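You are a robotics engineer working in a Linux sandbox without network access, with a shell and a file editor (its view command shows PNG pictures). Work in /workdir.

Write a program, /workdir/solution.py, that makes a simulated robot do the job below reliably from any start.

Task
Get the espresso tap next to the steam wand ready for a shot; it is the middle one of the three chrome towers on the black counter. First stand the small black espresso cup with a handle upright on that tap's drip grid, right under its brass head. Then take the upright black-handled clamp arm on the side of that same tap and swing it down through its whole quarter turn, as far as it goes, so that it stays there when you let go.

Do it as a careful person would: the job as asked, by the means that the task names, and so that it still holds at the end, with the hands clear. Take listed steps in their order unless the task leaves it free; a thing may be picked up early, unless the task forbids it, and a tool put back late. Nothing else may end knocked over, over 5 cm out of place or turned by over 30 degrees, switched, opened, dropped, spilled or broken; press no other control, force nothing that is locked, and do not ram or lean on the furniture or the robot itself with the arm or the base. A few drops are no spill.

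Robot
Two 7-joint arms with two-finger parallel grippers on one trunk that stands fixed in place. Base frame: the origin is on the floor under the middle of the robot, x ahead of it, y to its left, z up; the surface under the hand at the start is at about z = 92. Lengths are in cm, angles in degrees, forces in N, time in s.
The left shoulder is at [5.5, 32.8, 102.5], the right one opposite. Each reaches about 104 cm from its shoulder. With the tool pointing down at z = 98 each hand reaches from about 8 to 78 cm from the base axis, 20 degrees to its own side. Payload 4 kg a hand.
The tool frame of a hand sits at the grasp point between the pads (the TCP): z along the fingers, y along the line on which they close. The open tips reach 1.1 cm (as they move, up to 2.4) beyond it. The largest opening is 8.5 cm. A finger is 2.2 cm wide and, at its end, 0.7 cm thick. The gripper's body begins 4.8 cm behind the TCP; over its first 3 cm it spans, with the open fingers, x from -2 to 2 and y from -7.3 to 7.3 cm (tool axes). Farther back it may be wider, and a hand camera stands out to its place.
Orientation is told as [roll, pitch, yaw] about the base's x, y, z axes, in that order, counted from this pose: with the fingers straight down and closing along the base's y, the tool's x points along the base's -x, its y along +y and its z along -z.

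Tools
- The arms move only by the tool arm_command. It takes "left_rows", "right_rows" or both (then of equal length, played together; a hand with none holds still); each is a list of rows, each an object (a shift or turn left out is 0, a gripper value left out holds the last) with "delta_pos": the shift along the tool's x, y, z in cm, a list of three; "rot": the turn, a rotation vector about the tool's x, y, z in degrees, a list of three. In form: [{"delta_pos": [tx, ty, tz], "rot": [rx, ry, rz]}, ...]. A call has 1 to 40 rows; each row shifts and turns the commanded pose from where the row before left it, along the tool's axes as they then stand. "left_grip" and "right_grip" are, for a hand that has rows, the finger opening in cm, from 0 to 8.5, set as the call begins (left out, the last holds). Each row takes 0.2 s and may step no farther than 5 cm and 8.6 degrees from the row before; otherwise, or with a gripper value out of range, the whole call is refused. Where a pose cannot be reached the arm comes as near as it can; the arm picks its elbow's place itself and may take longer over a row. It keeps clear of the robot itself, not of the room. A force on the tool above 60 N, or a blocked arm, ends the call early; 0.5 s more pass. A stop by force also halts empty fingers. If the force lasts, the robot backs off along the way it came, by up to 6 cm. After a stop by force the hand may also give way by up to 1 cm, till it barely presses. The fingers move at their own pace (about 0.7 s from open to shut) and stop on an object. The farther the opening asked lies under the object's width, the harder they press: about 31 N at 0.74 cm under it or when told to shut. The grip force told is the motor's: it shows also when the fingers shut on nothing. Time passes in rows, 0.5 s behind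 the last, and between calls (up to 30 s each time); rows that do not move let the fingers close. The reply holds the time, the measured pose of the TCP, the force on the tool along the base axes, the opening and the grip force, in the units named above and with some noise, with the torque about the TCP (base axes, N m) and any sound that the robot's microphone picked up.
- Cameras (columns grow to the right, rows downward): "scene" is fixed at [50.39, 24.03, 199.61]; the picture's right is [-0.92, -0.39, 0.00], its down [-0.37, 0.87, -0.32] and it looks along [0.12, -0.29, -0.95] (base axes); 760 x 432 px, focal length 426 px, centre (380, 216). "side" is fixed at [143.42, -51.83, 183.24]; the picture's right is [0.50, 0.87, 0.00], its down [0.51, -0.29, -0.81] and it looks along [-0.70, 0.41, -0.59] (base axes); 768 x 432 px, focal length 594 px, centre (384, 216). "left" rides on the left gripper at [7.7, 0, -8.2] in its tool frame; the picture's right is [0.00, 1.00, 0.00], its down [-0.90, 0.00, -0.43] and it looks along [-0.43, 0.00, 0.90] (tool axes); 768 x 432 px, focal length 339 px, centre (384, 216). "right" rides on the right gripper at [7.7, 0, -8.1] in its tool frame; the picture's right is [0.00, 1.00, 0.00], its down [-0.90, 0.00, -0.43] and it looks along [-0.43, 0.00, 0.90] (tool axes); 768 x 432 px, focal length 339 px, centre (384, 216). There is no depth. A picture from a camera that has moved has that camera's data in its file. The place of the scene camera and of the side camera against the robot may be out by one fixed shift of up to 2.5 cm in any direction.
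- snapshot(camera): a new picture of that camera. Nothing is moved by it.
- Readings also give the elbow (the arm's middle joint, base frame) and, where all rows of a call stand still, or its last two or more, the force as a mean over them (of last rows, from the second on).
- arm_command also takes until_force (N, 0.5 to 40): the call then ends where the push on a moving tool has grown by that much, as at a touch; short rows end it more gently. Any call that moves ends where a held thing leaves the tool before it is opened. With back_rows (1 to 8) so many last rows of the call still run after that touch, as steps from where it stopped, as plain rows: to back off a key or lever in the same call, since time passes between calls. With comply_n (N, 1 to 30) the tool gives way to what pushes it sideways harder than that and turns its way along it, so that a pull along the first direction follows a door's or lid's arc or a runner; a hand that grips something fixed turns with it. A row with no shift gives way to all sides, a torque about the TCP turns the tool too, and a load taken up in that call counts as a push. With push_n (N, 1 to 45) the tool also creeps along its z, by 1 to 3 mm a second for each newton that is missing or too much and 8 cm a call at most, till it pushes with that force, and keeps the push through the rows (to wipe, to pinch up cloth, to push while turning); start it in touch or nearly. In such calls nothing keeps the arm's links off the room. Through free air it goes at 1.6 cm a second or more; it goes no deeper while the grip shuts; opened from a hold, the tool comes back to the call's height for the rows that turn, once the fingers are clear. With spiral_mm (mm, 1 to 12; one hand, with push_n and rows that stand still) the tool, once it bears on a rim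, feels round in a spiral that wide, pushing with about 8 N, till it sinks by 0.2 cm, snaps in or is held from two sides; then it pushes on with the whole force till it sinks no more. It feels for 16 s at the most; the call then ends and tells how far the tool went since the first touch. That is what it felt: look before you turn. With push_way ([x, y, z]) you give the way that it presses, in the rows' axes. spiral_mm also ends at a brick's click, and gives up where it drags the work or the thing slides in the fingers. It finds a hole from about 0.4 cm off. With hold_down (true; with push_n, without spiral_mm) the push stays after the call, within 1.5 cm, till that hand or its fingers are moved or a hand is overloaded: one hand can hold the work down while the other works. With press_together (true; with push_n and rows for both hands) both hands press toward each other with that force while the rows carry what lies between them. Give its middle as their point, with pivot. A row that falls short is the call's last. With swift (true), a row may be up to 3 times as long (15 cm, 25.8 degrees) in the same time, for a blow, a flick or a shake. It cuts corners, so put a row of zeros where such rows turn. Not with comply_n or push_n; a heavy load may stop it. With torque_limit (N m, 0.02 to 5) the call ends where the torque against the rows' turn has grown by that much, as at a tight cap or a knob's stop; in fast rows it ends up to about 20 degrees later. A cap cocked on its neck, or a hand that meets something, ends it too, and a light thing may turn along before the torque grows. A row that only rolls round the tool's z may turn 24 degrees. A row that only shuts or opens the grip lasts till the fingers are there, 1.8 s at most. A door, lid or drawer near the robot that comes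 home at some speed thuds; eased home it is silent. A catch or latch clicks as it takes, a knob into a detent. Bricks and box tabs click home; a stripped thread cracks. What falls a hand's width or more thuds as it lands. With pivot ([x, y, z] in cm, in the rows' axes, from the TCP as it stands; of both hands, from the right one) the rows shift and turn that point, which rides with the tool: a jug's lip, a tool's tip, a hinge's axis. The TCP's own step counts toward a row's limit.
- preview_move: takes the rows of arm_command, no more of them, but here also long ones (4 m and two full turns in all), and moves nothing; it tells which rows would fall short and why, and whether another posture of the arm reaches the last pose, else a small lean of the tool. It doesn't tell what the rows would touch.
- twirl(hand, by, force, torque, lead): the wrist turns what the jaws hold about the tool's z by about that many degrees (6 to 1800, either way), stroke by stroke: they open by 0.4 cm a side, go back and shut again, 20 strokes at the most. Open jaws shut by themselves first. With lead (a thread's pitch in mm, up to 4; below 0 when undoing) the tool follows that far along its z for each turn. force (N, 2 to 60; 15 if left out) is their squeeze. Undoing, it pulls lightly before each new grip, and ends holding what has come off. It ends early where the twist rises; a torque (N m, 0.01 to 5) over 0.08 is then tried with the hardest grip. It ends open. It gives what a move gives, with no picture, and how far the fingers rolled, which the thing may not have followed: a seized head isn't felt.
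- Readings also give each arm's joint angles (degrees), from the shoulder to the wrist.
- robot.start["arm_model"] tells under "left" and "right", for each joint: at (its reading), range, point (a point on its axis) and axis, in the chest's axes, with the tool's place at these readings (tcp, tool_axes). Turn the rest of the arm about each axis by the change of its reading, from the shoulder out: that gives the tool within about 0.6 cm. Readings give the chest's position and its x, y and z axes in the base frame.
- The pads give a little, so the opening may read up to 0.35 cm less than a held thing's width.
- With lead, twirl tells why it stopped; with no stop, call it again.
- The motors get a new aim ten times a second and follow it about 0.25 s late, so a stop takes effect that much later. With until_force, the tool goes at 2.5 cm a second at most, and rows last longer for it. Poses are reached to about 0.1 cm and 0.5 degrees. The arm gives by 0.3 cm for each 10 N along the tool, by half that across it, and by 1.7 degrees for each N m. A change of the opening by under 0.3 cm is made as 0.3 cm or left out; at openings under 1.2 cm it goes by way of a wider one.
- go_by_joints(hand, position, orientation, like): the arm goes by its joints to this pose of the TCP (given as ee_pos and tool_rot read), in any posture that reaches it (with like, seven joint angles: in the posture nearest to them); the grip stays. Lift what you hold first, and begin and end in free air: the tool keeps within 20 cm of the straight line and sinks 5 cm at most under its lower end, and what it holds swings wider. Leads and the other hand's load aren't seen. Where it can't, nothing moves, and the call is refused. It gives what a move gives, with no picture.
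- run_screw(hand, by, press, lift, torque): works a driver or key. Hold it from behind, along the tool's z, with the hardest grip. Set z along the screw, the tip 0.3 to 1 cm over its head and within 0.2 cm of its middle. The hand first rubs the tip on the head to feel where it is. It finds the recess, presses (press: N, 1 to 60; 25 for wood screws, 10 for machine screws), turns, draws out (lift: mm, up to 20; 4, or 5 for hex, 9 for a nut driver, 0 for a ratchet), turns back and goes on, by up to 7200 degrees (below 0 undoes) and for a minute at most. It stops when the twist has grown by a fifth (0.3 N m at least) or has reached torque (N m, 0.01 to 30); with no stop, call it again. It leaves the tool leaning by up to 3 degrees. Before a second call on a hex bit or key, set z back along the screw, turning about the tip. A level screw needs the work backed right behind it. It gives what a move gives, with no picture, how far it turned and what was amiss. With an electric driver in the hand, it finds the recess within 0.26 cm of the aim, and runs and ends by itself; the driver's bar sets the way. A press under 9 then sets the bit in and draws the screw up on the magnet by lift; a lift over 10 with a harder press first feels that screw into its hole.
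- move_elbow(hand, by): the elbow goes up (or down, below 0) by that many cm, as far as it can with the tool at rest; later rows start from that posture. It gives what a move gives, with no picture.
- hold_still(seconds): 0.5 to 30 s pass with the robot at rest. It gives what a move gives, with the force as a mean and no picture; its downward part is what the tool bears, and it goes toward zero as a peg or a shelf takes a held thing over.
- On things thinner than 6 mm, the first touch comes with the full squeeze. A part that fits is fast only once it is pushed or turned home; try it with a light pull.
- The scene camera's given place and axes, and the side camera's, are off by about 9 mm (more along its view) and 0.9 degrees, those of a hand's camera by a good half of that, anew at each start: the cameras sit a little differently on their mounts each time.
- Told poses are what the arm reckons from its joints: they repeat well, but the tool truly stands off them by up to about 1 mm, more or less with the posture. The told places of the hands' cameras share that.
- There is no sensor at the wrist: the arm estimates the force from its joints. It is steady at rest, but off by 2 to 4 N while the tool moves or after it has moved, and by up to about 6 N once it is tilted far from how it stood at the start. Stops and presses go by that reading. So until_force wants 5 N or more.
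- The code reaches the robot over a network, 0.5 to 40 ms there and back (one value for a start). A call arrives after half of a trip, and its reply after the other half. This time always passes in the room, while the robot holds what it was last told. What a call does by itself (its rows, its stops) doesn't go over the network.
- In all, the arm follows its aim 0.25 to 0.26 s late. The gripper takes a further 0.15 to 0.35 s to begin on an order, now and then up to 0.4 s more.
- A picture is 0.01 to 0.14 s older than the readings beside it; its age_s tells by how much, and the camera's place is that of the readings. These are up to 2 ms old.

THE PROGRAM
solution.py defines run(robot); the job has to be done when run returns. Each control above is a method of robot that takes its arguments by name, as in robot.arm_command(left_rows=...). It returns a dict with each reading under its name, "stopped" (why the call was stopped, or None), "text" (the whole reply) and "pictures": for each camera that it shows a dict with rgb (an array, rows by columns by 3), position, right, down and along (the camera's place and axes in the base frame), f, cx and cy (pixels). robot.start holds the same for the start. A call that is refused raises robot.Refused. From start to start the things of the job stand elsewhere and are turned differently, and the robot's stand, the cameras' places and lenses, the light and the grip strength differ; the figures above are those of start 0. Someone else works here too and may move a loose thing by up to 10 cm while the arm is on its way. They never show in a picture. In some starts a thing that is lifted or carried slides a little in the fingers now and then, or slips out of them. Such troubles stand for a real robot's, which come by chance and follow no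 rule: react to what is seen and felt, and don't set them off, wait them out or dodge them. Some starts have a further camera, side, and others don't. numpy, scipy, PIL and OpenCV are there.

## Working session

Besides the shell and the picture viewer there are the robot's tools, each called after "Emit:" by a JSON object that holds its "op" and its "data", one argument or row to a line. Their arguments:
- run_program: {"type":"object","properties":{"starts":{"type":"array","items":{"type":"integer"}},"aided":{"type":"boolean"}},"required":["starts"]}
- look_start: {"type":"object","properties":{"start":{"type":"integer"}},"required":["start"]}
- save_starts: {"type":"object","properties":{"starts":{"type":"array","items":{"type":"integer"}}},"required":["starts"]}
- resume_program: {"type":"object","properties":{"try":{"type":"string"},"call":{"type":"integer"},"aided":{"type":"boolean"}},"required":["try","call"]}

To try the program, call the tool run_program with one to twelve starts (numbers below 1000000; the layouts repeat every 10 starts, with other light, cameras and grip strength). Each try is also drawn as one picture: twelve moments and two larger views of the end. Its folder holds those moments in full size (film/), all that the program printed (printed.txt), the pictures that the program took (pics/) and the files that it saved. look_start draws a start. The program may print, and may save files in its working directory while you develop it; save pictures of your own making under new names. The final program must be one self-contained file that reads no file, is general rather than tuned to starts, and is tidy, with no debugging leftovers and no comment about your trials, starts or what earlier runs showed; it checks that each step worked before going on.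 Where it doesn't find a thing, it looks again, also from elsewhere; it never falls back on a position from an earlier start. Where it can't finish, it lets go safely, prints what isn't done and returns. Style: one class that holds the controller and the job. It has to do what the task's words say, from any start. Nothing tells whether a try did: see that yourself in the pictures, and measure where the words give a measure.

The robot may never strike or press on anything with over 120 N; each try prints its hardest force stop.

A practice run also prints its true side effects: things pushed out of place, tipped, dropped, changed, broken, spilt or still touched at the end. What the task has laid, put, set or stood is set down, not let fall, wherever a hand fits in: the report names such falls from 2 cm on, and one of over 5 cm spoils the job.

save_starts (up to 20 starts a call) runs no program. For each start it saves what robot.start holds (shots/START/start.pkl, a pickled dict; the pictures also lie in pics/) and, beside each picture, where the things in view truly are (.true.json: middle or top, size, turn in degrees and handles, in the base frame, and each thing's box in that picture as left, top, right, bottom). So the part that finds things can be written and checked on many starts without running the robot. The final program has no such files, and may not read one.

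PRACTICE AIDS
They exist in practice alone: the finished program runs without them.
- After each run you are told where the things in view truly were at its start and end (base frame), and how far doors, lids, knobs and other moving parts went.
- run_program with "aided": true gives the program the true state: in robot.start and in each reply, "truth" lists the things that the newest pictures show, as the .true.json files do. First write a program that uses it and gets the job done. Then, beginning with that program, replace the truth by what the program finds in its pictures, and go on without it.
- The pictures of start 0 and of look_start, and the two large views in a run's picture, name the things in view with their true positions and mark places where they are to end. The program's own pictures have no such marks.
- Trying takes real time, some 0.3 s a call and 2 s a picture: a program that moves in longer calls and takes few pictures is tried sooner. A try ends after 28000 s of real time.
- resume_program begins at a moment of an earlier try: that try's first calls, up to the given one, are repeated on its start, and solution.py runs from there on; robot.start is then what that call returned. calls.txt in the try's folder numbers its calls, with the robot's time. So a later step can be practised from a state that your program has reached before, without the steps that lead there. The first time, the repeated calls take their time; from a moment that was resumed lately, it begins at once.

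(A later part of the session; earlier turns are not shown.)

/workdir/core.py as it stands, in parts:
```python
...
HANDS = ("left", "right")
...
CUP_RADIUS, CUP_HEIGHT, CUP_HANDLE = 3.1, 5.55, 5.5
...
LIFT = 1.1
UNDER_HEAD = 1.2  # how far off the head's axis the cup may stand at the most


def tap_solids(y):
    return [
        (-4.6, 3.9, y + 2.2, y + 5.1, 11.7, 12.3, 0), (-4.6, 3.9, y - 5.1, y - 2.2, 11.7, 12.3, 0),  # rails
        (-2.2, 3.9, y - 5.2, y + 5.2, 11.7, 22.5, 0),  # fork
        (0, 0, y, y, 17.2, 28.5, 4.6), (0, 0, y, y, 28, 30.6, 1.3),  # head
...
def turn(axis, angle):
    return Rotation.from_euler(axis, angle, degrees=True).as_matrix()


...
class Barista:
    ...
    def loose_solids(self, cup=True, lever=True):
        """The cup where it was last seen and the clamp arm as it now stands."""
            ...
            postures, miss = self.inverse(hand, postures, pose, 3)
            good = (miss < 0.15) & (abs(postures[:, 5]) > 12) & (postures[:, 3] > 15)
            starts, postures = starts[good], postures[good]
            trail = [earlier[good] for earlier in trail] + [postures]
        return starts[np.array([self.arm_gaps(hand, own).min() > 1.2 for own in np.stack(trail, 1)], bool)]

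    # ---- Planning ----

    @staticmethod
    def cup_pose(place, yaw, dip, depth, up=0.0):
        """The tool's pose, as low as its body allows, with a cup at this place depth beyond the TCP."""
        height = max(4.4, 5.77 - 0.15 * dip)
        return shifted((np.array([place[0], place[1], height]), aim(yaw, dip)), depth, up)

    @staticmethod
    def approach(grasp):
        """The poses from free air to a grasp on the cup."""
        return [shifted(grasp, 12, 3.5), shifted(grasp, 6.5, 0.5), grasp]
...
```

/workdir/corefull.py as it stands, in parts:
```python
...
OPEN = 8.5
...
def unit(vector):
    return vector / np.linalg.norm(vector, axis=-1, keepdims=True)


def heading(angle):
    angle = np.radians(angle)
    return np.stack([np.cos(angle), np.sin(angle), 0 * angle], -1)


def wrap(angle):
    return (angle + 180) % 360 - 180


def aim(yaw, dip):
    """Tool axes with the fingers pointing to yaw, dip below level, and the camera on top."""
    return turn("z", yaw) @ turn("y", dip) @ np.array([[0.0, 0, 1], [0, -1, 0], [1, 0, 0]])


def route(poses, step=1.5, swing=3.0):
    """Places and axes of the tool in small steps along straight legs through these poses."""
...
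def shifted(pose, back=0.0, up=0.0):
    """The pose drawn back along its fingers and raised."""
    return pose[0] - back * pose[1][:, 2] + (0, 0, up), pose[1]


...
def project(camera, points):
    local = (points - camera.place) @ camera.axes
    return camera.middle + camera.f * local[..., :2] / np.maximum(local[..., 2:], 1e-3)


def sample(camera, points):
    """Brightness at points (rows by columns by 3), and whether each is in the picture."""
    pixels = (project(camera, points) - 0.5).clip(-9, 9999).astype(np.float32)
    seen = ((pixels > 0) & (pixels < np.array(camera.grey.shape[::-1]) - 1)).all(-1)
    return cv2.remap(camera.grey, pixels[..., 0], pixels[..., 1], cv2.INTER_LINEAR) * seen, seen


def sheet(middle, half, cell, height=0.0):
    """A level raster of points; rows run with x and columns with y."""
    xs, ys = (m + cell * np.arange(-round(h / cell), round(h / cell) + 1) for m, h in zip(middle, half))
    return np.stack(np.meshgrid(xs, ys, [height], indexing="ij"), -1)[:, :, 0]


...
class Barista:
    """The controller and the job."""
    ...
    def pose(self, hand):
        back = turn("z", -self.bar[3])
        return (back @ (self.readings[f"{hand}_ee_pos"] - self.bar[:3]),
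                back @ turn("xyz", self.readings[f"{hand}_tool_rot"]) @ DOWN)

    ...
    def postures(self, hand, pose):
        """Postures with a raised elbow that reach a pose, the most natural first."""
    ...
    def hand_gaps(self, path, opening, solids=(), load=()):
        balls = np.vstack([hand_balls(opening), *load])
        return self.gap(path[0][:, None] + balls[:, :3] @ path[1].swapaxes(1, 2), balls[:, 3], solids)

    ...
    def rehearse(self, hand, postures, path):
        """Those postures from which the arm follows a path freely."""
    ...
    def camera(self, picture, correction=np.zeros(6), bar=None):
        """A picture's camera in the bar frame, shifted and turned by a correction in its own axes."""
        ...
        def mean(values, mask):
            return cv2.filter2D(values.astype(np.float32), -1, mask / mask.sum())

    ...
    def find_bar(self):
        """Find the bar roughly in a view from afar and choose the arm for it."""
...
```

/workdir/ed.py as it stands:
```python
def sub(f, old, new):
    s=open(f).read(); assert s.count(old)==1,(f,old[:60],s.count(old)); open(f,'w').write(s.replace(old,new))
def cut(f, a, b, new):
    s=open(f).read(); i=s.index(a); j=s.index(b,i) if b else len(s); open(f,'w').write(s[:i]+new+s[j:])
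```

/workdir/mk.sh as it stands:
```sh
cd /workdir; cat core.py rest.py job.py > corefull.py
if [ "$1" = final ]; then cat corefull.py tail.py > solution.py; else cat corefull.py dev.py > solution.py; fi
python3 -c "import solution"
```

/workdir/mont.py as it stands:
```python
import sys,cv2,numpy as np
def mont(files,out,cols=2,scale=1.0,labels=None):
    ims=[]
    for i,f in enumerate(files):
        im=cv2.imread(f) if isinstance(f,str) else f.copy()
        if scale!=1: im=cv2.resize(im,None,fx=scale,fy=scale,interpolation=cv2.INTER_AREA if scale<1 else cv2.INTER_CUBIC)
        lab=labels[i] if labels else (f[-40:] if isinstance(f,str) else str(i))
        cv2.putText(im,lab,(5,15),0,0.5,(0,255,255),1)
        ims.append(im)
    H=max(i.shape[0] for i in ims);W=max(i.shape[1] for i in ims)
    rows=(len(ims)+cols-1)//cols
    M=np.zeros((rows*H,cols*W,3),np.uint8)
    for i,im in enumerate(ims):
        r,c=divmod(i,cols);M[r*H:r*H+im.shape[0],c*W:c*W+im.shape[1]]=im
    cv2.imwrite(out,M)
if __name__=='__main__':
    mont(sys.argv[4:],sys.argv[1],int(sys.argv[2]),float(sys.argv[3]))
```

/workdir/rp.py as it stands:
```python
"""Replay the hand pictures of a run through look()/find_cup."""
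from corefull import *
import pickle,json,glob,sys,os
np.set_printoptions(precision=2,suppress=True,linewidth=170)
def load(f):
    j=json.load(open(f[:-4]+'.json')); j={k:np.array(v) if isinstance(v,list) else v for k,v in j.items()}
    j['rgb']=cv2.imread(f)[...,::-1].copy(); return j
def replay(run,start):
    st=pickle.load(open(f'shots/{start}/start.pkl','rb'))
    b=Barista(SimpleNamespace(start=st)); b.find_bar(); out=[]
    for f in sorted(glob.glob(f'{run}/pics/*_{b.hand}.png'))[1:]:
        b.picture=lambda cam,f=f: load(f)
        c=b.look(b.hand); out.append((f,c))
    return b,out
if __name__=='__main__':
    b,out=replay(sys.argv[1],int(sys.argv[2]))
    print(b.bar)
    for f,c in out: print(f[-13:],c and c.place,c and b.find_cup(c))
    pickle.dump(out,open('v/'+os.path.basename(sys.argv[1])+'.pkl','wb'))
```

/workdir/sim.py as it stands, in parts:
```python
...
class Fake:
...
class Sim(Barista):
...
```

View /workdir/v/s42.png

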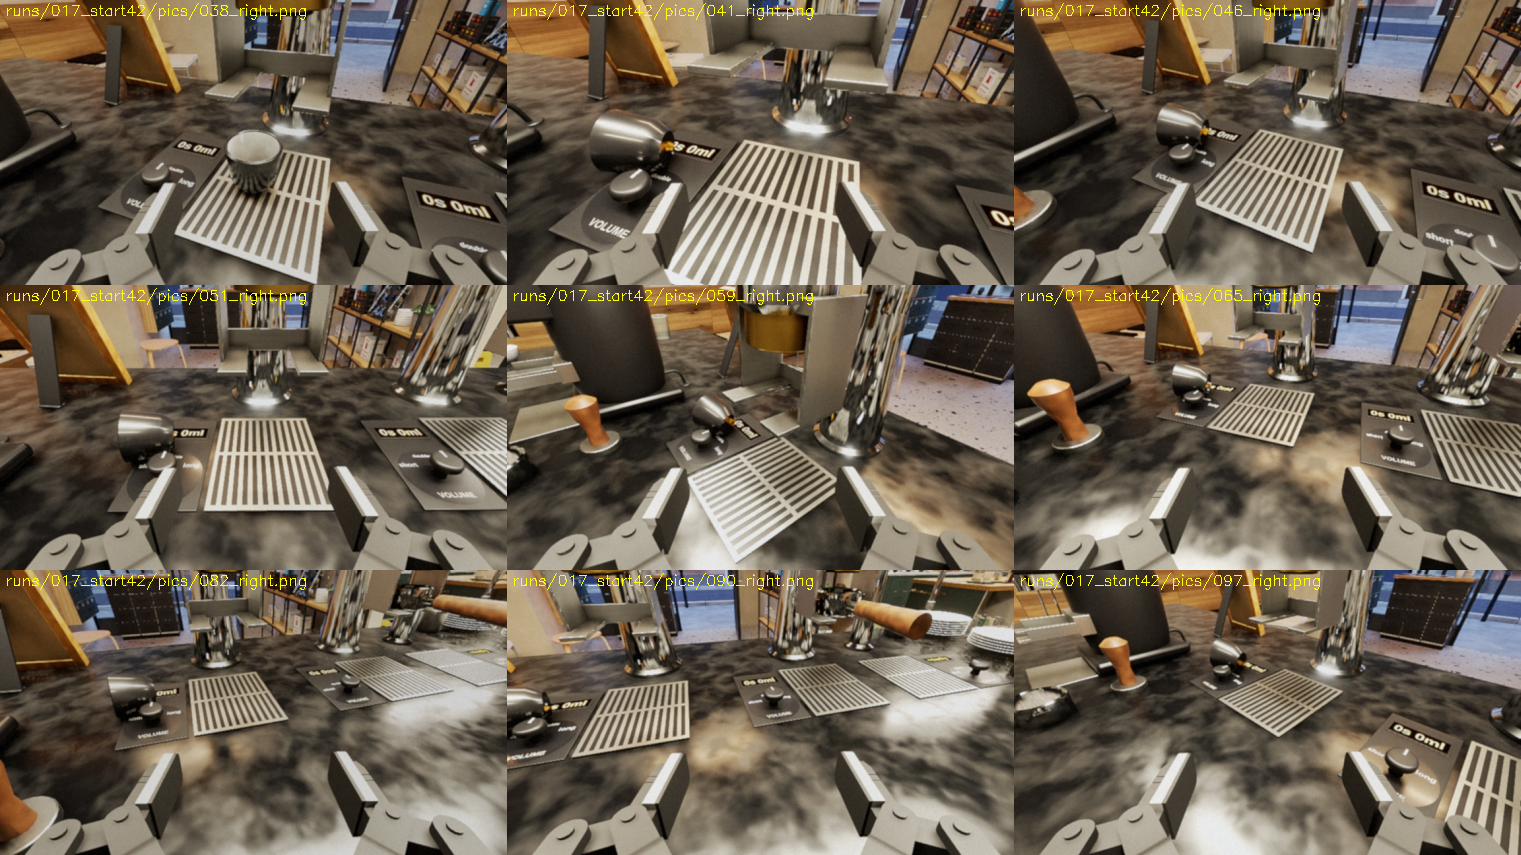

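```bash
cd /workdir; export OMP_NUM_THREADS=1 OPENBLAS_NUM_THREADS=1; cat > ly.py <<'E'
from corefull import *
import pickle,time,sys
np.set_printoptions(precision=2,suppress=True,linewidth=170)
PROFILE=np.array([(0,1.9),(0.8,2.35),(1.8,2.7),(3.0,2.9),(4.3,3.0),(5.55,3.1)])
def frames(poses,tilt=83,footz=2.45):
    poses=np.atleast_2d(poses)
    h=heading(poses[:,2]); a=h*np.sin(np.radians(tilt))+(0,0,np.cos(np.radians(tilt)))
    foot=poses*(1,1,0)-h*2.8+(0,0,footz)
    return foot,a
def draw(im,cam,pose,off,k):
    foot,a=[v[0] for v in frames(pose)]
    u=unit(np.cross(a,(0,0,1)));v=np.cross(a,u)
    for h,r in PROFILE:
        t=np.radians(np.arange(0,360,10))[:,None]
        px=(project(cam,foot+a*h+r*(np.cos(t)*u+np.sin(t)*v))-off)*k
        for p in px: cv2.circle(im,tuple(int(x) for x in p),1,(0,0,255),-1)
def crop(f,cam,pose,k=4,w=80,model=True):
    im=cv2.imread(f); c=project(cam,np.array([pose[0],pose[1],3.])).astype(int); off=c-w
    im=cv2.warpAffine(im,np.array([[k,0,-(off[0]-.5)*k],[0,k,-(off[1]-.5)*k]],float),(2*w*k,2*w*k),flags=cv2.INTER_CUBIC)
    im=(255*(im/255.)**0.7).astype(np.uint8)
    if model: draw(im,cam,pose,off,k)
    return im
if __name__=='__main__':
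    from mont import mont
    A=pickle.load(open('v/017_start42.pkl','rb'));B=pickle.load(open('v/018_start54.pkl','rb'))
    ims=[crop(*A[i],(-1.6,46.6,85),3) for i in (5,7,8)]+[crop(*B[i],(4.6,39.6,-105),3) for i in (5,8,9)]
    mont(ims,'v/ly.png',3)
E
python3 ly.py; python3 - <<'E'
import pickle,numpy as np
s=pickle.load(open('/workdir/shots/54/start.pkl','rb'));print(s['arm_model']['right']['range'])
import json
for t in json.load(open('/workdir/shots/54/pics/000_scene.true.json')) if isinstance(json.load(open('/workdir/shots/54/pics/000_scene.true.json')),list) else json.load(open('/workdir/shots/54/pics/000_scene.true.json'))['things']:
    if any(w in t['name'] for w in ('cup','counter','portaf','tamper')): print(t)
E
```

```text
[[-175.0, 175.0], [-126.0, 126.0], [-175.0, 175.0], [2.0, 145.0], [-175.0, 175.0], [-117.0, 117.0], [-175.0, 175.0]]
{'name': 'espresso cup', 'centre': [63.9, 11.8, 95.1], 'size': [8.7, 6.1, 5.5], 'yaw': 173.0, 'tilt': 0, 'foot_top_z': [92.3, 97.8], 'box': [294, 112, 331, 150]}
{'name': 'portafilter', 'centre': [51.5, 30.0, 93.6], 'size': [8.6, 19.6, 3.2], 'yaw': -90.0, 'tilt': 0, 'foot_top_z': [92.0, 95.2], 'box': [159, 88, 238, 178]}
{'name': 'portafilter', 'centre': [61.8, -23.5, 106.1], 'size': [8.6, 19.6, 3.2], 'yaw': -90.0, 'tilt': 0, 'foot_top_z': [104.5, 107.7], 'box': [427, 200, 509, 298]}
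{'name': 'hand tamper', 'centre': [69.7, 30.5, 96.5], 'size': [5.7, 5.7, 9.0], 'yaw': 90.0, 'tilt': 0, 'foot_top_z': [92.0, 101.0], 'box': [236, 34, 270, 76]}
```

View /workdir/v/ly.png

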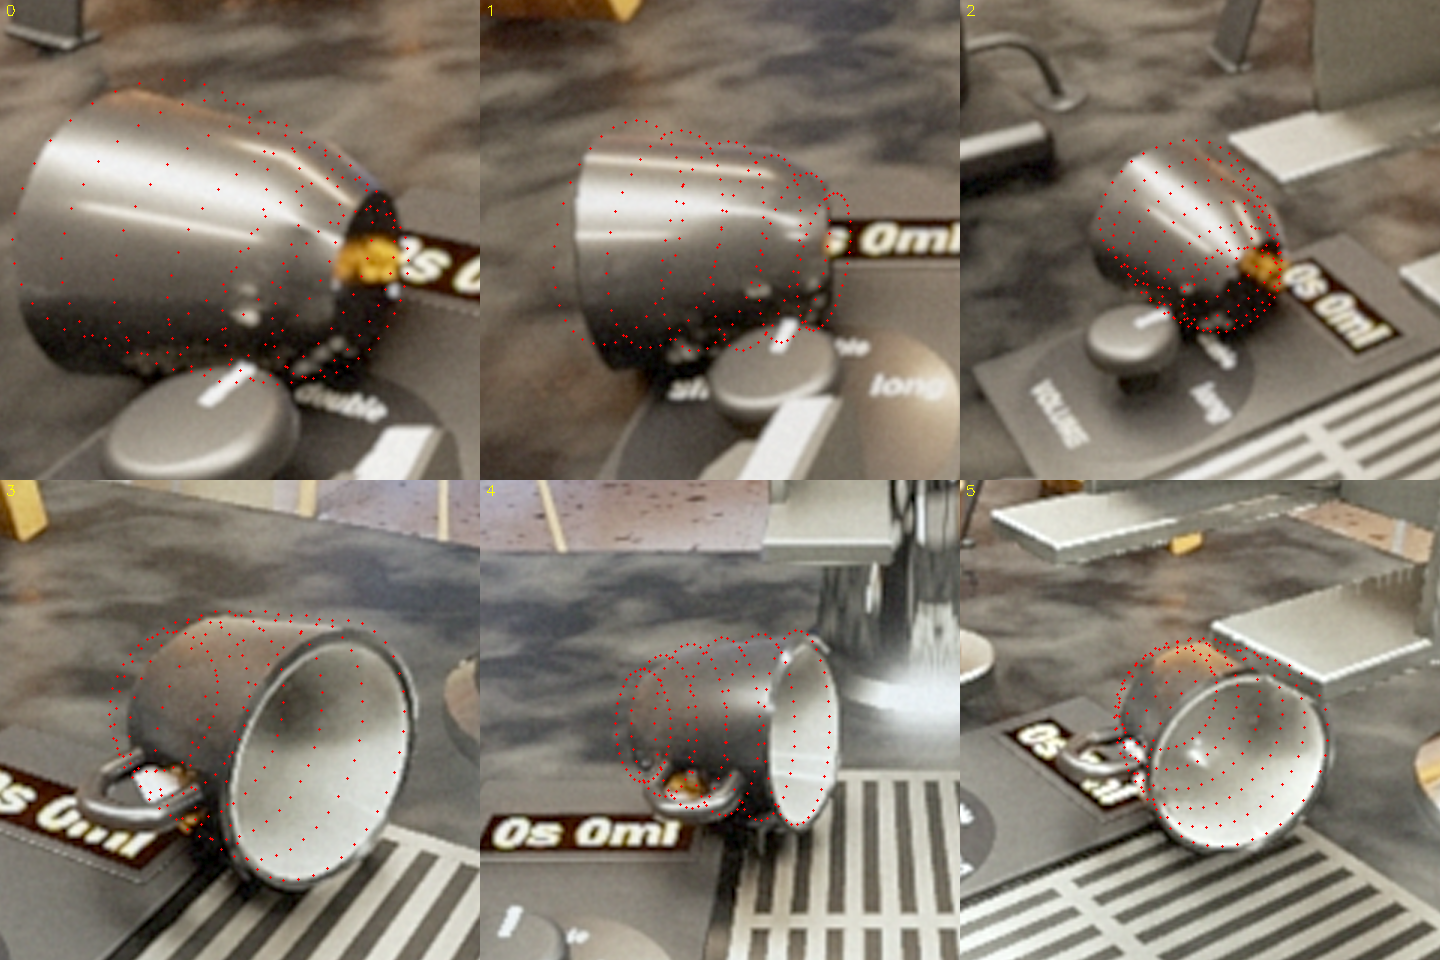

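```bash
cd /workdir; export OMP_NUM_THREADS=1 OPENBLAS_NUM_THREADS=1; cat > ly2.py <<'E'
from corefull import *
import pickle,time,sys
from scipy.optimize import minimize
np.set_printoptions(precision=2,suppress=True,linewidth=170)
def field(cam,blur,eps=0.012):
    gy,gx=np.gradient(cv2.GaussianBlur(np.log(cam.grey+20),(0,0),1.0))
    e=gx*gx+gy*gy+eps**2
    f=np.dstack([(gx*gx-gy*gy)/e,2*gx*gy/e]).astype(np.float32)
    return cv2.GaussianBlur(f,(0,0),blur)
def outline(cam,poses,prof,tilt=83,mid=2.75):
    h=heading(poses[:,2])[:,None]; a=h*np.sin(np.radians(tilt))+(0,0,np.cos(np.radians(tilt)))
    foot=(poses*(1,1,0))[:,None]+(0,0,mid)-a*2.8
    sight=unit(cam.place-foot-2.8*a); u=unit(np.cross(a,sight)); v=np.cross(u,a)
    hs,rs=np.linspace(0.3,5.55,9)[:,None],None
    rs=np.interp(hs,*prof.T)
    t=np.radians(np.linspace(-90,90,11))[:,None]
    d=np.linalg.norm(cam.place-foot-2.8*a,axis=-1,keepdims=True)
    side=[foot+a*hs+rs*(s*u+v*rs/d) for s in (1,-1)]
    half=np.sin(t)*u+np.cos(t)*v
    facing=(a*sight).sum(-1)
    return side+[foot+a*5.55+prof[-1,1]*half,foot+a*5.55-prof[-1,1]*half,foot+prof[0,1]*half],facing
def score(cam,f,poses,prof,parts=False,**k):
    curves,facing=outline(cam,poses,prof,**k); out=[]
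    for c in curves:
        px=project(cam,c)-0.5; st=np.diff(px,axis=1); m=((px[:,1:]+px[:,:-1])/2).clip(-9,9999).astype(np.float32)
        g=cv2.remap(f,m,None,cv2.INTER_LINEAR); x,y=st[...,0],st[...,1]
        out.append((-(g[...,0]*(x*x-y*y)+g[...,1]*2*x*y)/(x*x+y*y+1e-9)).mean(1))
    out[3]=out[3]*(facing[:,0]>0)
    return np.array(out) if parts else np.dot([1,1,1,1,0.5],out)
PROF=np.array([(0,1.6),(1.8,2.6),(5.55,3.05)])
if __name__=='__main__':
    A=pickle.load(open('v/017_start42.pkl','rb'));B=pickle.load(open('v/018_start54.pkl','rb'))
    sets=[[A[i] for i in (5,6,7,8,9,12)],[B[i] for i in (5,6,7,8,9)]]
    for blur in (2,1):
        F=[[field(c,blur) for _,c in s] for s in sets]
        def un(v): return v[:3],v[3:6],np.array([(0,v[6]),(v[7],v[8]),(5.55,v[9])]),v[10],v[11:13]
        def cost(v):
            p1,p2,prof,tilt,mid=un(v)
            return -sum(score(c,f,p[None]*(1,1,10),prof,tilt=tilt*10,mid=m)[0] for s,FF,p,m in zip(sets,F,(p1,p2),mid) for (_,c),f in zip(s,FF))/11
        if blur==2: v=np.array([-1.6,46.6,9,4.6,39.5,-10.5,1.6,1.8,2.6,3.05,8.3,2.6,2.7])
        r=minimize(cost,v,method='Powell',options=dict(xtol=.01,ftol=1e-4,direc=np.eye(13)*.1)); v=r.x; print(v,r.fun)
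    p1,p2,prof,tilt,mid=un(v); ims=[]
    from ly import crop; from mont import mont
    for s,FF,p,m in zip(sets,F,(p1,p2),mid):
        for (fn,c),f in zip(s,FF):
            P=p[None]*(1,1,10); print(score(c,f,P,prof,True,tilt=tilt*10,mid=m)[:,0])
            im=crop(fn,c,P[0],2,80,False); off=project(c,np.array([p[0],p[1],3.])).astype(int)-80
            for cu in outline(c,P,prof,tilt*10,m)[0]:
                for q in (project(c,cu[0])-off)*2: cv2.circle(im,tuple(int(x) for x in q),1,(0,0,255),-1)
            ims.append(im)
    mont(ims,'v/ly.png',4)
E
python3 ly2.py
```

```text
[ -1.84  46.45  10.32   4.67  39.4  -10.88   1.53   3.32   2.63   2.99   8.53   2.99   2.81] -1.8169024689471647
[ -1.8   46.47  10.33   4.61  39.4  -10.82   1.63   3.68   2.65   2.99   8.53   2.92   2.79] -2.1984274292898323
[ 0.69  0.54  0.56 -0.    0.2 ]
[ 0.73  0.46  0.66 -0.    0.35]
[ 0.69  0.41  0.61 -0.    0.3 ]
[ 0.57  0.33  0.5  -0.   -0.21]
[ 0.77  0.21  0.67 -0.    0.5 ]
[ 0.72  0.29  0.53 -0.    0.48]
[0.43 0.83 0.87 0.84 0.22]
[0.31 0.8  0.8  0.8  0.25]
[0.25 0.8  0.71 0.82 0.18]
[-0.04  0.66  0.62  0.7   0.27]
[0.56 0.51 0.7  0.82 0.4 ]
```

View /workdir/v/ly.png

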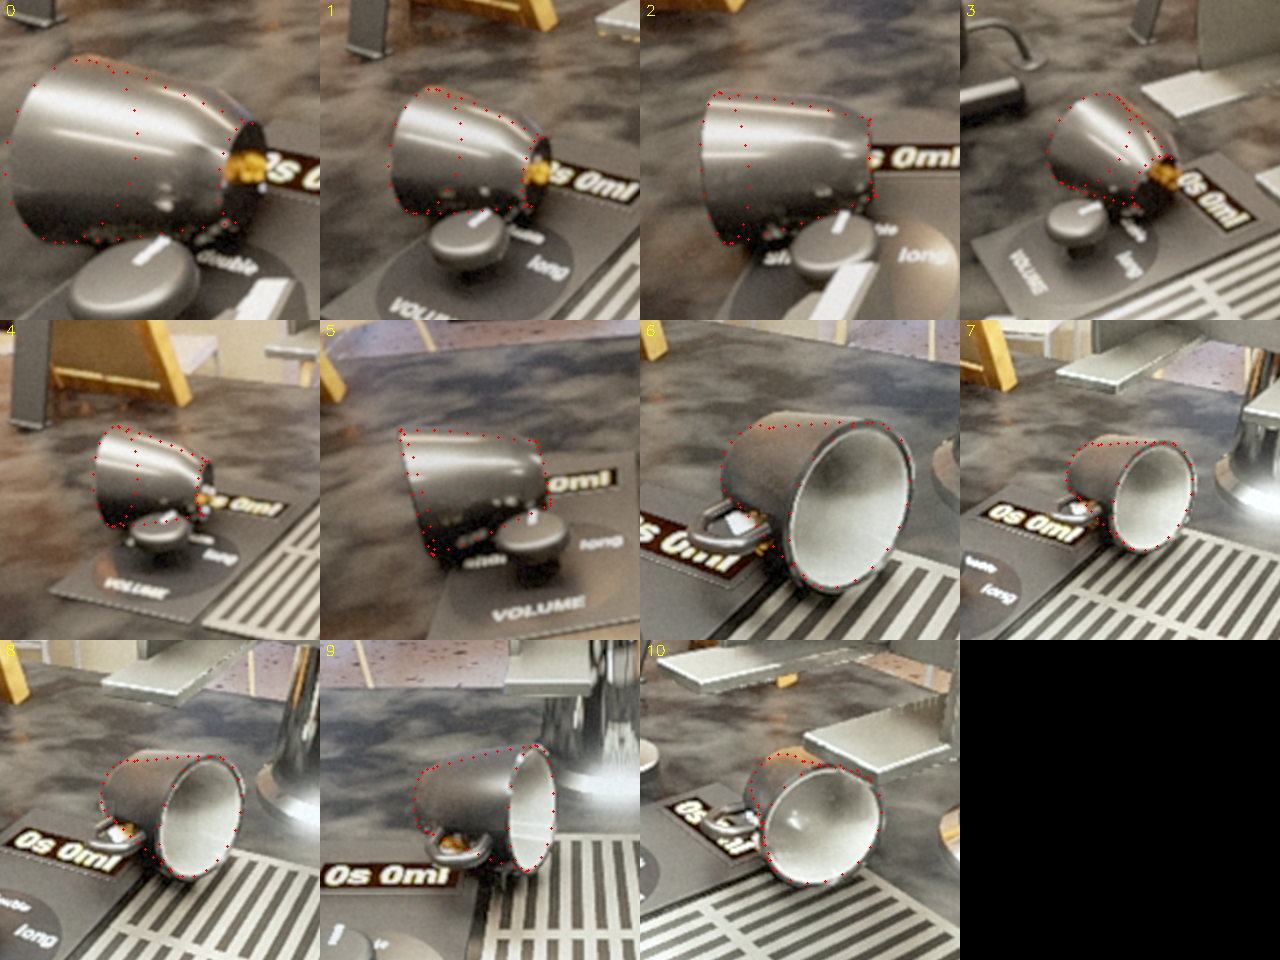

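```bash
cd /workdir; export OMP_NUM_THREADS=1 OPENBLAS_NUM_THREADS=1; cat > ly3.py <<'E'
from ly2 import *
PROF=np.array([(0,1.85),(1.7,2.6),(5.55,3.05)])
def total(cams,F,poses):
    return np.concatenate([sum(score(c,f,poses[i:i+20000],PROF,mid=2.65) for c,f in zip(cams,F)) for i in range(0,len(poses),20000)])/len(cams)
def search(cams,n=12):
    t=time.time()
    F=[field(c,2.5) for c in cams]
    poses=np.array(list(product(np.arange(-16,12,.7),np.arange(18,50,.7),np.arange(0,360,15.))))
    s=total(cams,F,poses); F=[field(c,1) for c in cams]; out=[]
    off=np.array(list(product((-1,0,1),repeat=3)))*(1,1,20.)
    for _ in range(n):
        p=poses[s.argmax()]; s0=s.max(); s[(np.linalg.norm((poses-p)[:,:2],axis=1)<1.5)&(abs(wrap(poses[:,2]-p[2]))<35)]=-9
        for step in (.3,.3,.15,.15,.08):
            sc=total(cams,F,p+off*step); p=(p+off*step)[sc.argmax()]
        out.append((sc.max(),s0,*p))
    return np.array(sorted(out,reverse=True)),time.time()-t
if __name__=='__main__':
    A=pickle.load(open('v/017_start42.pkl','rb'));B=pickle.load(open('v/018_start54.pkl','rb'))
    for s in ([A[i] for i in (6,7,8)],[B[i] for i in (7,8,9)],[A[i] for i in (0,1,3)],[B[i] for i in (0,1,3)]):
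        r,t=search([c for _,c in s]); print(r[:6],t)
E
python3 ly3.py
```

```text
[[  1.68   1.35  -7.83  32.7  189.  ]
 [  1.67   1.26   0.65  28.8  180.  ]
 [  1.66   1.45   0.8   30.75 193.6 ]
 [  1.56   1.36  -7.9   30.15 184.6 ]
 [  1.49   1.33   0.72  32.55 195.  ]
 [  1.47   1.32  -3.25  30.75   0.  ]] 0.6080541610717773
[[  2.41   1.5    4.78  39.4  252.  ]
 [  1.51   1.25  -6.82  40.18 177.  ]
 [  1.48   1.14  -9.25  31.   279.  ]
 [  1.48   1.2   -7.98  32.23 184.6 ]
 [  1.47   1.31  -7.92  30.9  186.  ]
 [  1.44   1.18   0.72  29.05 186.  ]] 0.5838017463684082
[[  1.92   1.5   -1.85  40.25 177.  ]
 [  1.75   1.53  -5.57  40.33 178.6 ]
 [  1.75   1.38   2.75  32.4  165.  ]
 [  1.72   1.61  -7.45  24.3  189.  ]
 [  1.7    1.37  -6.23  39.62 174.  ]
 [  1.7    1.44  -9.48  31.15 283.6 ]] 0.5711331367492676
[[  1.8    1.49   1.72  36.1  186.  ]
 [  1.78   1.25  -9.25  29.5  279.  ]
 [  1.77   1.36   1.25  34.4  171.  ]
 [  1.69   1.31   0.88  29.03 198.  ]
 [  1.69   1.2    2.    35.02 172.4 ]
 [  1.59   1.25   3.05  37.42 199.4 ]] 0.5675215721130371
```

```bash
cd /workdir; export OMP_NUM_THREADS=1 OPENBLAS_NUM_THREADS=1; cat > ly4.py <<'E'
from ly2 import *
from mont import mont
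def warp(old,new,img):
    v,u=np.indices(new.grey.shape); ray=np.dstack([(u+.5-new.middle[0])/new.f,(v+.5-new.middle[1])/new.f,np.ones(u.shape)])@new.axes.T
    d=np.minimum(60,new.place[2]/np.maximum(-ray[...,2],1e-3)); pts=new.place+ray*d[...,None]
    px=(project(old,pts)-.5).astype(np.float32)
    return cv2.remap(img,px,None,cv2.INTER_LINEAR)
if __name__=='__main__':
    A=pickle.load(open('v/017_start42.pkl','rb'));B=pickle.load(open('v/018_start54.pkl','rb'))
    ims=[]
    for o,n in ((A[3],A[6]),(B[3],B[7]),(A[1],A[12]),(B[4],B[5])):
        a=warp(o[1],n[1],cv2.imread(o[0]).astype(np.float32)); b=cv2.imread(n[0]).astype(np.float32)
        d=cv2.GaussianBlur(np.log(a+20)-np.log(b+20),(0,0),1.0); print(np.median(d,(0,1)),np.median(abs(d)))
        d=np.linalg.norm(d,axis=2)/1.73
        ims.append(np.dstack([(d*255/0.25).clip(0,255).astype(np.uint8)]*3))
    mont(ims,'v/ly.png',2)
E
python3 ly4.py
```

```text
[-0.05 -0.05 -0.05] 0.05005517
[0.07 0.07 0.07] 0.06928021
[-0.08 -0.07 -0.07] 0.41954297
[0.06 0.06 0.06] 0.14977926
```

View /workdir/v/ly.png

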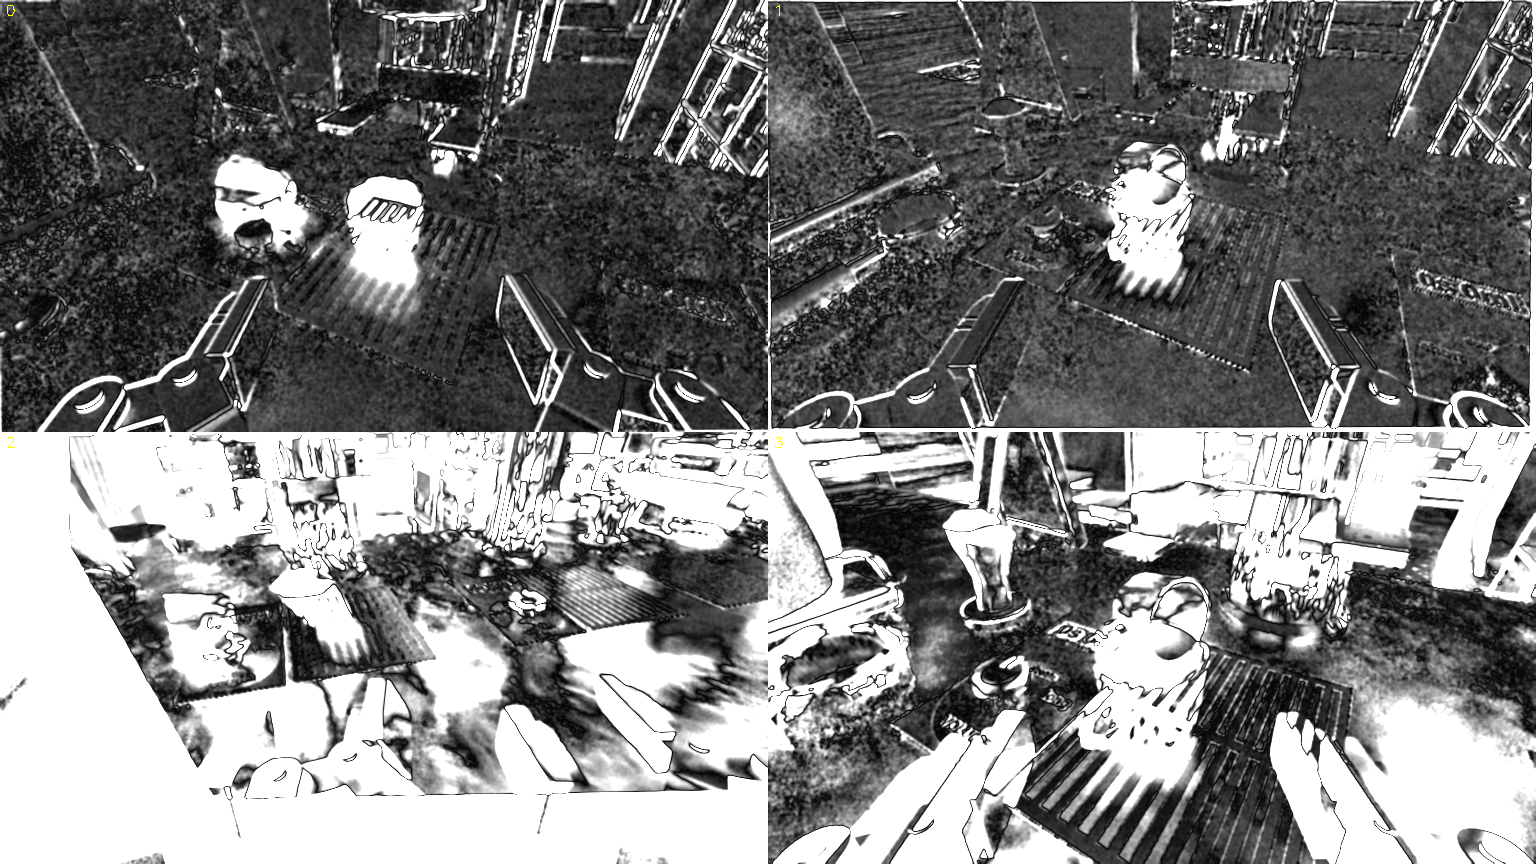

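```bash
cd /workdir; export OMP_NUM_THREADS=1 OPENBLAS_NUM_THREADS=1; cat > pl1.py <<'E'
from sim import *
def hold(spot,yaw,dip,up=0): return shifted((np.array([spot[0],spot[1],3.3 if True else 0]),aim(yaw,dip)),1.0,up)
def tryB(b,hand,spot,facing,dips=(108,120),yaws=(0,30,-30,60,-60)):
    for dip in dips:
        g=hold(spot,facing,dip); come=[shifted(g,8),g]
        if b.hand_gaps(route(come),OPEN).min()<0.4: continue
        st=b.rehearse(hand,b.postures(hand,come[0]),route(come))
        if not len(st): continue
        for y in yaws:
            e=hold(spot,y,dip-83,-0.5); poses=[shifted(g,up=2),shifted(e,up=2),e,shifted(e,8,1)]
            if b.hand_gaps(route(poses),6).min()>0.4 and len(b.rehearse(hand,st,route(come+poses,2.5,5))): return dip,y
for lay in (0,1,2,3,4,5,6,8,9):
    r=Fake(lay,np.random.default_rng(0),0); b=Sim(r); b.find_bar()
    for spot in ((-20,22),(-27,22),(-22,34)):
        print(lay,b.hand[0],spot,' '.join('%4s'%(lambda v:'-' if v is None else '%d'%v[1]+('*' if v[0]>110 else ''))(tryB(b,b.hand,spot,f)) for f in range(-180,180,30)))
E
time python3 pl1.py; python3 - <<'E'
from corefull import *
import pickle
from rp import load
st=pickle.load(open('shots/54/start.pkl','rb')); b=Barista(SimpleNamespace(start=st)); b.find_bar()
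ims=[]
for n in ('scene','side'):
    im,_=sample(b.camera(dict(st['pictures'][n])),sheet((-15,15),(40,55),0.2)); im=np.dstack([im]*3).astype(np.uint8)
    for x in range(-50,20,10): cv2.line(im,(0,int((x+55)*5)),(20,int((x+55)*5)),(0,0,255)); cv2.putText(im,str(x),(22,int((x+55)*5)),0,.4,(0,0,255))
    ims.append(im)
cv2.imwrite('v/ly.png',np.hstack(ims))
E
```

```text
0 r (-20, 22)   30   30    0    0    0    -    -    -    -    -    -   60
0 r (-27, 22)   60   30    0    0    0    0    -    -    -    -    -    -
0 r (-22, 34)    -    -    -    -    -    -    -    -    -    -    -    -
1 l (-20, 22)   60    -    -    -    -  -30  -30    -    -   60    -    -
1 l (-27, 22)    -    -    -    - -30*  -30  -30  -30  -30 -30*    -    -
1 l (-22, 34)    -    0    -    -    -    -    -    0    0   60    -    -
2 r (-20, 22)   30    0    0    0    0    -    -    -    -    -   30   30
2 r (-27, 22)   60   60    0    0    0    0    -    -    -    0   60    -
2 r (-22, 34)   30   30    0    0    0    -    -    -    -    -    -   30
3 r (-20, 22)    -    -  60*  60*    -    -    -    -    -    -    -    -
3 r (-27, 22)    -    -    -    -    -    -    -    -    -    -    -    -
3 r (-22, 34)    -    -    -    -    -    -    -    -    -    -    -    -
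4 r (-20, 22)    -   0*    0    -    0    0    0    -    -    0   60    -
4 r (-27, 22)    -    -    -    -    -    0    0    0    0    0   0*    -
4 r (-22, 34)   30   30    0    0    0    -    -    -    -    -    -   60
5 l (-20, 22)   60   60    0    -    0    0    -    -    -    0   60   60
5 l (-27, 22)    -    -    -    -    -    0    0    0    0    0   0*    -
5 l (-22, 34)   60   30    0    0    0    -    -    -    -    -    -   60
6 l (-20, 22)   60  -30    -    -    -  -30  -30    -    -   60    -    -
6 l (-27, 22)    -   60    -    -    -  -30  -30  -30  -30   60    -    -
6 l (-22, 34)   60   60    0    -    0    -    -    -    -    0   60   60
8 l (-20, 22)   60  -30    -    -  -30  -30    -    -    -   60   60   60
8 l (-27, 22)    -    -    -    -   0*  -30  -30  -30  -30   60    -    -
8 l (-22, 34)   60    0    0    0    0    -    -    -    -   60   60   60
9 r (-20, 22)    -  -30    -    -  -30  -30  -30    -    -   60    -    -
9 r (-27, 22)    -    -    -    - -30*  -30  -30  -30  -30 -30*    -    -
9 r (-22, 34)    -    0    0    -    0    -    -    -    -    0   60    -
real	0m10.321s
user	0m10.172s
sys	0m0.128s
```

View /workdir/v/ly.png

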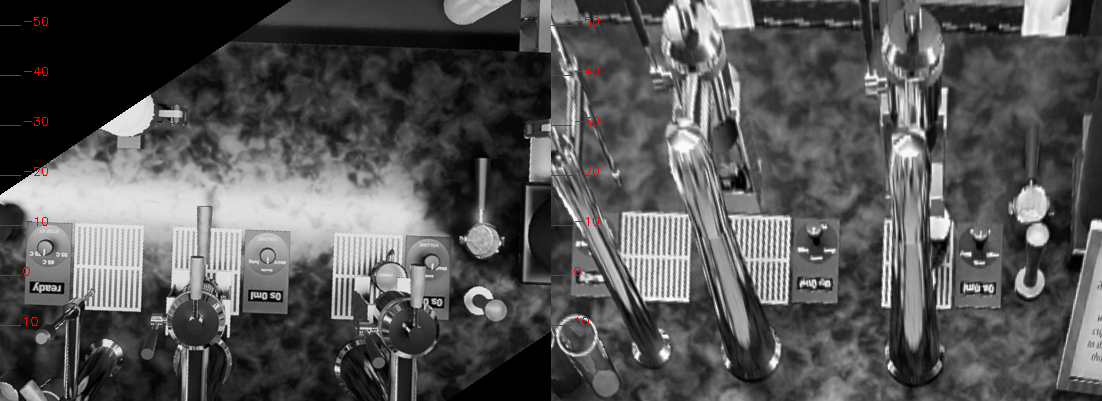

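```bash
cd /workdir; export OMP_NUM_THREADS=1 OPENBLAS_NUM_THREADS=1; python3 - <<'E'
from ed import *
sub('core.py','''UNDER_HEAD = 1.2  # how far off the head's axis the cup may stand at the most
''','''UNDER_HEAD = 1.2  # how far off the head's axis the cup may stand at the most

# The cup when it lies on its side.
CUP_WALL = ((0, 1.85), (1.7, 2.6), (CUP_HEIGHT, 3.05))  # height and radius
LYING_TILT, LYING_MIDDLE = 83, 2.7
FREE_SPOTS = ((-21, 22), (-28, 22), (-23, 33), (-28, 8))  # on the bare counter before the taps
''')
sub('core.py','''    @staticmethod
    def lever_pose(''','''    def transfers(self, hand, place, facing, upright):
        """Ways to bring a cup that lies with its mouth to facing to a free spot, upright or still lying."""
        solids = self.loose_solids(cup=False)
        middle, spin = place + (0, 0, LYING_MIDDLE), turn("z", facing)
        holds = product((0,), (108, 120)) if upright else product((0, 90, 180, 270), (40, 28, 55, 70))
        for side, dip in holds:
            grasp = shifted((middle + (0, 0, 0.6), aim(facing + side, dip)), 1.0)
            come = [shifted(grasp, 8), grasp]
            starts = self.rehearse(hand, self.postures(hand, come[0]), route(come))
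            if not len(starts) or self.hand_gaps(route(come), OPEN, solids).min() < 0.3:
                continue
            parts = (((-0.6, 0, 0), 3.0), ((1.6, 0, 0), 3.1), ((0.4, 3.8, -1.6), 1.2), ((0.4, -3.8, -1.6), 1.2))
            load = [(*(middle + spin @ part - grasp[0]) @ grasp[1], radius) for part, radius in parts]

            def gap(poses):
                return min(0.8, self.hand_gaps(route(poses), 6.0, solids, load).min())

            back = max(0, place[0] + 15)
            leave = max(([shifted(grasp, up=lift), (grasp[0] + (-back, -back * slant, lift), grasp[1])]
                         for lift, slant in product((1.6, 3.3), (0, 0.4, -0.4, 0.9))), key=gap)
            for spot, yaw in product(FREE_SPOTS, (0, 30, -30, 60)) if gap(leave) > 0.3 else ():
                spot = np.array([*spot, 0])
                goal = shifted((spot + (0, 0, 2.8 if upright else 3.3), aim(yaw, dip - upright * LYING_TILT)), 1.0)
                carry = leave + [shifted(goal, up=1.6)]
                if gap(carry) > 0.3:
                    able = self.rehearse(hand, starts, route(come + carry + [goal, shifted(goal, 8)], 2.5, 5))
                    if len(able):
                        yield SimpleNamespace(
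                            grasp=grasp, carry=carry, postures=able, place=spot, facing=yaw - side, upright=upright)

    def plan_righting(self, hand):
        """How this arm can stand the lying cup up, or else lay it down where it can."""
        def righting(cup):
            return next(self.transfers(hand, cup.place, cup.facing, True), None)

        return righting(self.cup) or next(
            filter(righting, self.transfers(hand, self.cup.place, self.cup.facing, False)), None)

    @staticmethod
    def lever_pose(''')
E
sh mk.sh; cat > pl2.py <<'E'
from sim import *
def one(seed):
    rng=np.random.default_rng(seed); r=Fake(seed%10,rng,0); b=Sim(r); b.find_bar()
    while True:
        d=rng.uniform(0,360); m=r.cup+heading(d)*rng.uniform(5,13); f=rng.uniform(-180,180)
        if b.gap(np.array([[m+(0,0,3.3)+1.6*heading(f),m+(0,0,3.3)-0.6*heading(f)]]),np.array([3.1,3.0]))[0]>0.1: break
    b.cup=SimpleNamespace(place=m,facing=f); t=time.process_time()
    for hand in (b.hand,HANDS[b.hand=='left']):
        p=b.plan_righting(hand)
        if p: break
    return bool(p),f"{seed} {m[:2]} f{f:.0f} {hand[0]}{'' if hand==b.hand else '!'} {p and (p.upright,p.place[:2],p.facing)} cpu {time.process_time()-t:.1f}"
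if __name__=='__main__':
    from multiprocessing import Pool
    res=Pool(2).map(one,range(int(sys.argv[1]),int(sys.argv[2])),1)
    for ok,l in res:
        if not ok or len(res)<=30 or '!' in l: print(l)
    print(sum(r[0] for r in res),len(res))
E
time python3 pl2.py 0 100
```

```text
0 [-4.2 32.7] f-165 l! (False, array([-21,  22]), -210) cpu 1.2
2 [ 6.8 39.1] f82 l! None cpu 0.1
3 [ 1.8 39.6] f108 l! None cpu 0.1
4 [ 5.7 32. ] f171 l! None cpu 0.1
8 [-11.8  44.6] f-65 r! None cpu 0.1
9 [ 4.1 28.6] f37 l! None cpu 0.1
10 [ 6.9 36.3] f118 l! None cpu 0.1
11 [ 7.1 44.5] f37 r! None cpu 0.0
12 [ 1.9 40.8] f-97 l! (False, array([-28,  22]), -90) cpu 0.4
13 [ 3.7 27.2] f112 l! None cpu 0.1
14 [ 1.  28.3] f73 l! None cpu 0.1
17 [ 5.8 25.8] f21 r! None cpu 0.1
20 [-7.7 37. ] f-154 l! (False, array([-21,  22]), -210) cpu 1.2
21 [ 2.8 28.3] f76 r! None cpu 0.1
25 [ 4.5 36.8] f-102 r! None cpu 0.1
29 [ 7.7 36.7] f7 l! None cpu 0.1
30 [ 1.2 46.5] f-147 l! None cpu 0.1
31 [ 5.5 34.8] f62 r! None cpu 0.1
32 [ 3.7 41.8] f-44 l! None cpu 0.1
33 [-13.1  39.4] f147 l! (True, array([-21,  22]), 30) cpu 0.4
35 [ 7.3 30.7] f-180 r! None cpu 0.1
36 [-1.1 35.1] f142 r! None cpu 0.1
40 [-0.8 27.7] f159 l! None cpu 0.1
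41 [ 6.4 27.6] f-54 r! None cpu 0.1
43 [-7.2 31.7] f-173 l! (True, array([-21,  22]), -30) cpu 0.1
44 [ 2.3 40.1] f-34 l! None cpu 0.1
50 [ 3.2 26.8] f17 l! None cpu 0.1
51 [ 7.9 35.4] f-88 r! None cpu 0.0
53 [ 6.6 36.8] f-61 l! None cpu 0.0
55 [ 7.7 22.2] f-101 r! None cpu 0.1
61 [-1.2 29.8] f179 r! None cpu 0.5
64 [ 5.8 31.9] f-156 l! None cpu 0.2
65 [ 3.5 45. ] f34 r! None cpu 0.0
70 [ 1.8 43. ] f102 l! None cpu 0.1
71 [-3.5 33. ] f-164 r! None cpu 0.4
72 [ 1.2 29.4] f-97 l! None cpu 0.1
73 [-11.6  36.4] f-83 l! (False, array([-21,  22]), -30) cpu 0.2
74 [ 4.4 29.5] f64 l! None cpu 0.1
75 [ 3.2 38.7] f59 r! None cpu 0.0
77 [ 4.4 21.8] f-92 r! None cpu 0.1
79 [ 4.  31.2] f152 l! None cpu 0.1
80 [ 0. 33.] f-167 l! None cpu 0.2
82 [ 6.7 32.7] f158 l! None cpu 0.1
83 [ 2.1 30.7] f-46 l! None cpu 0.1
93 [ 5.1 35.2] f-15 l! None cpu 0.1
94 [ 4.5 37.3] f-86 l! None cpu 0.1
98 [ 5.3 29.1] f-154 r! None cpu 0.1
59 100
real	0m9.155s
user	0m17.475s
sys	0m0.275s
```

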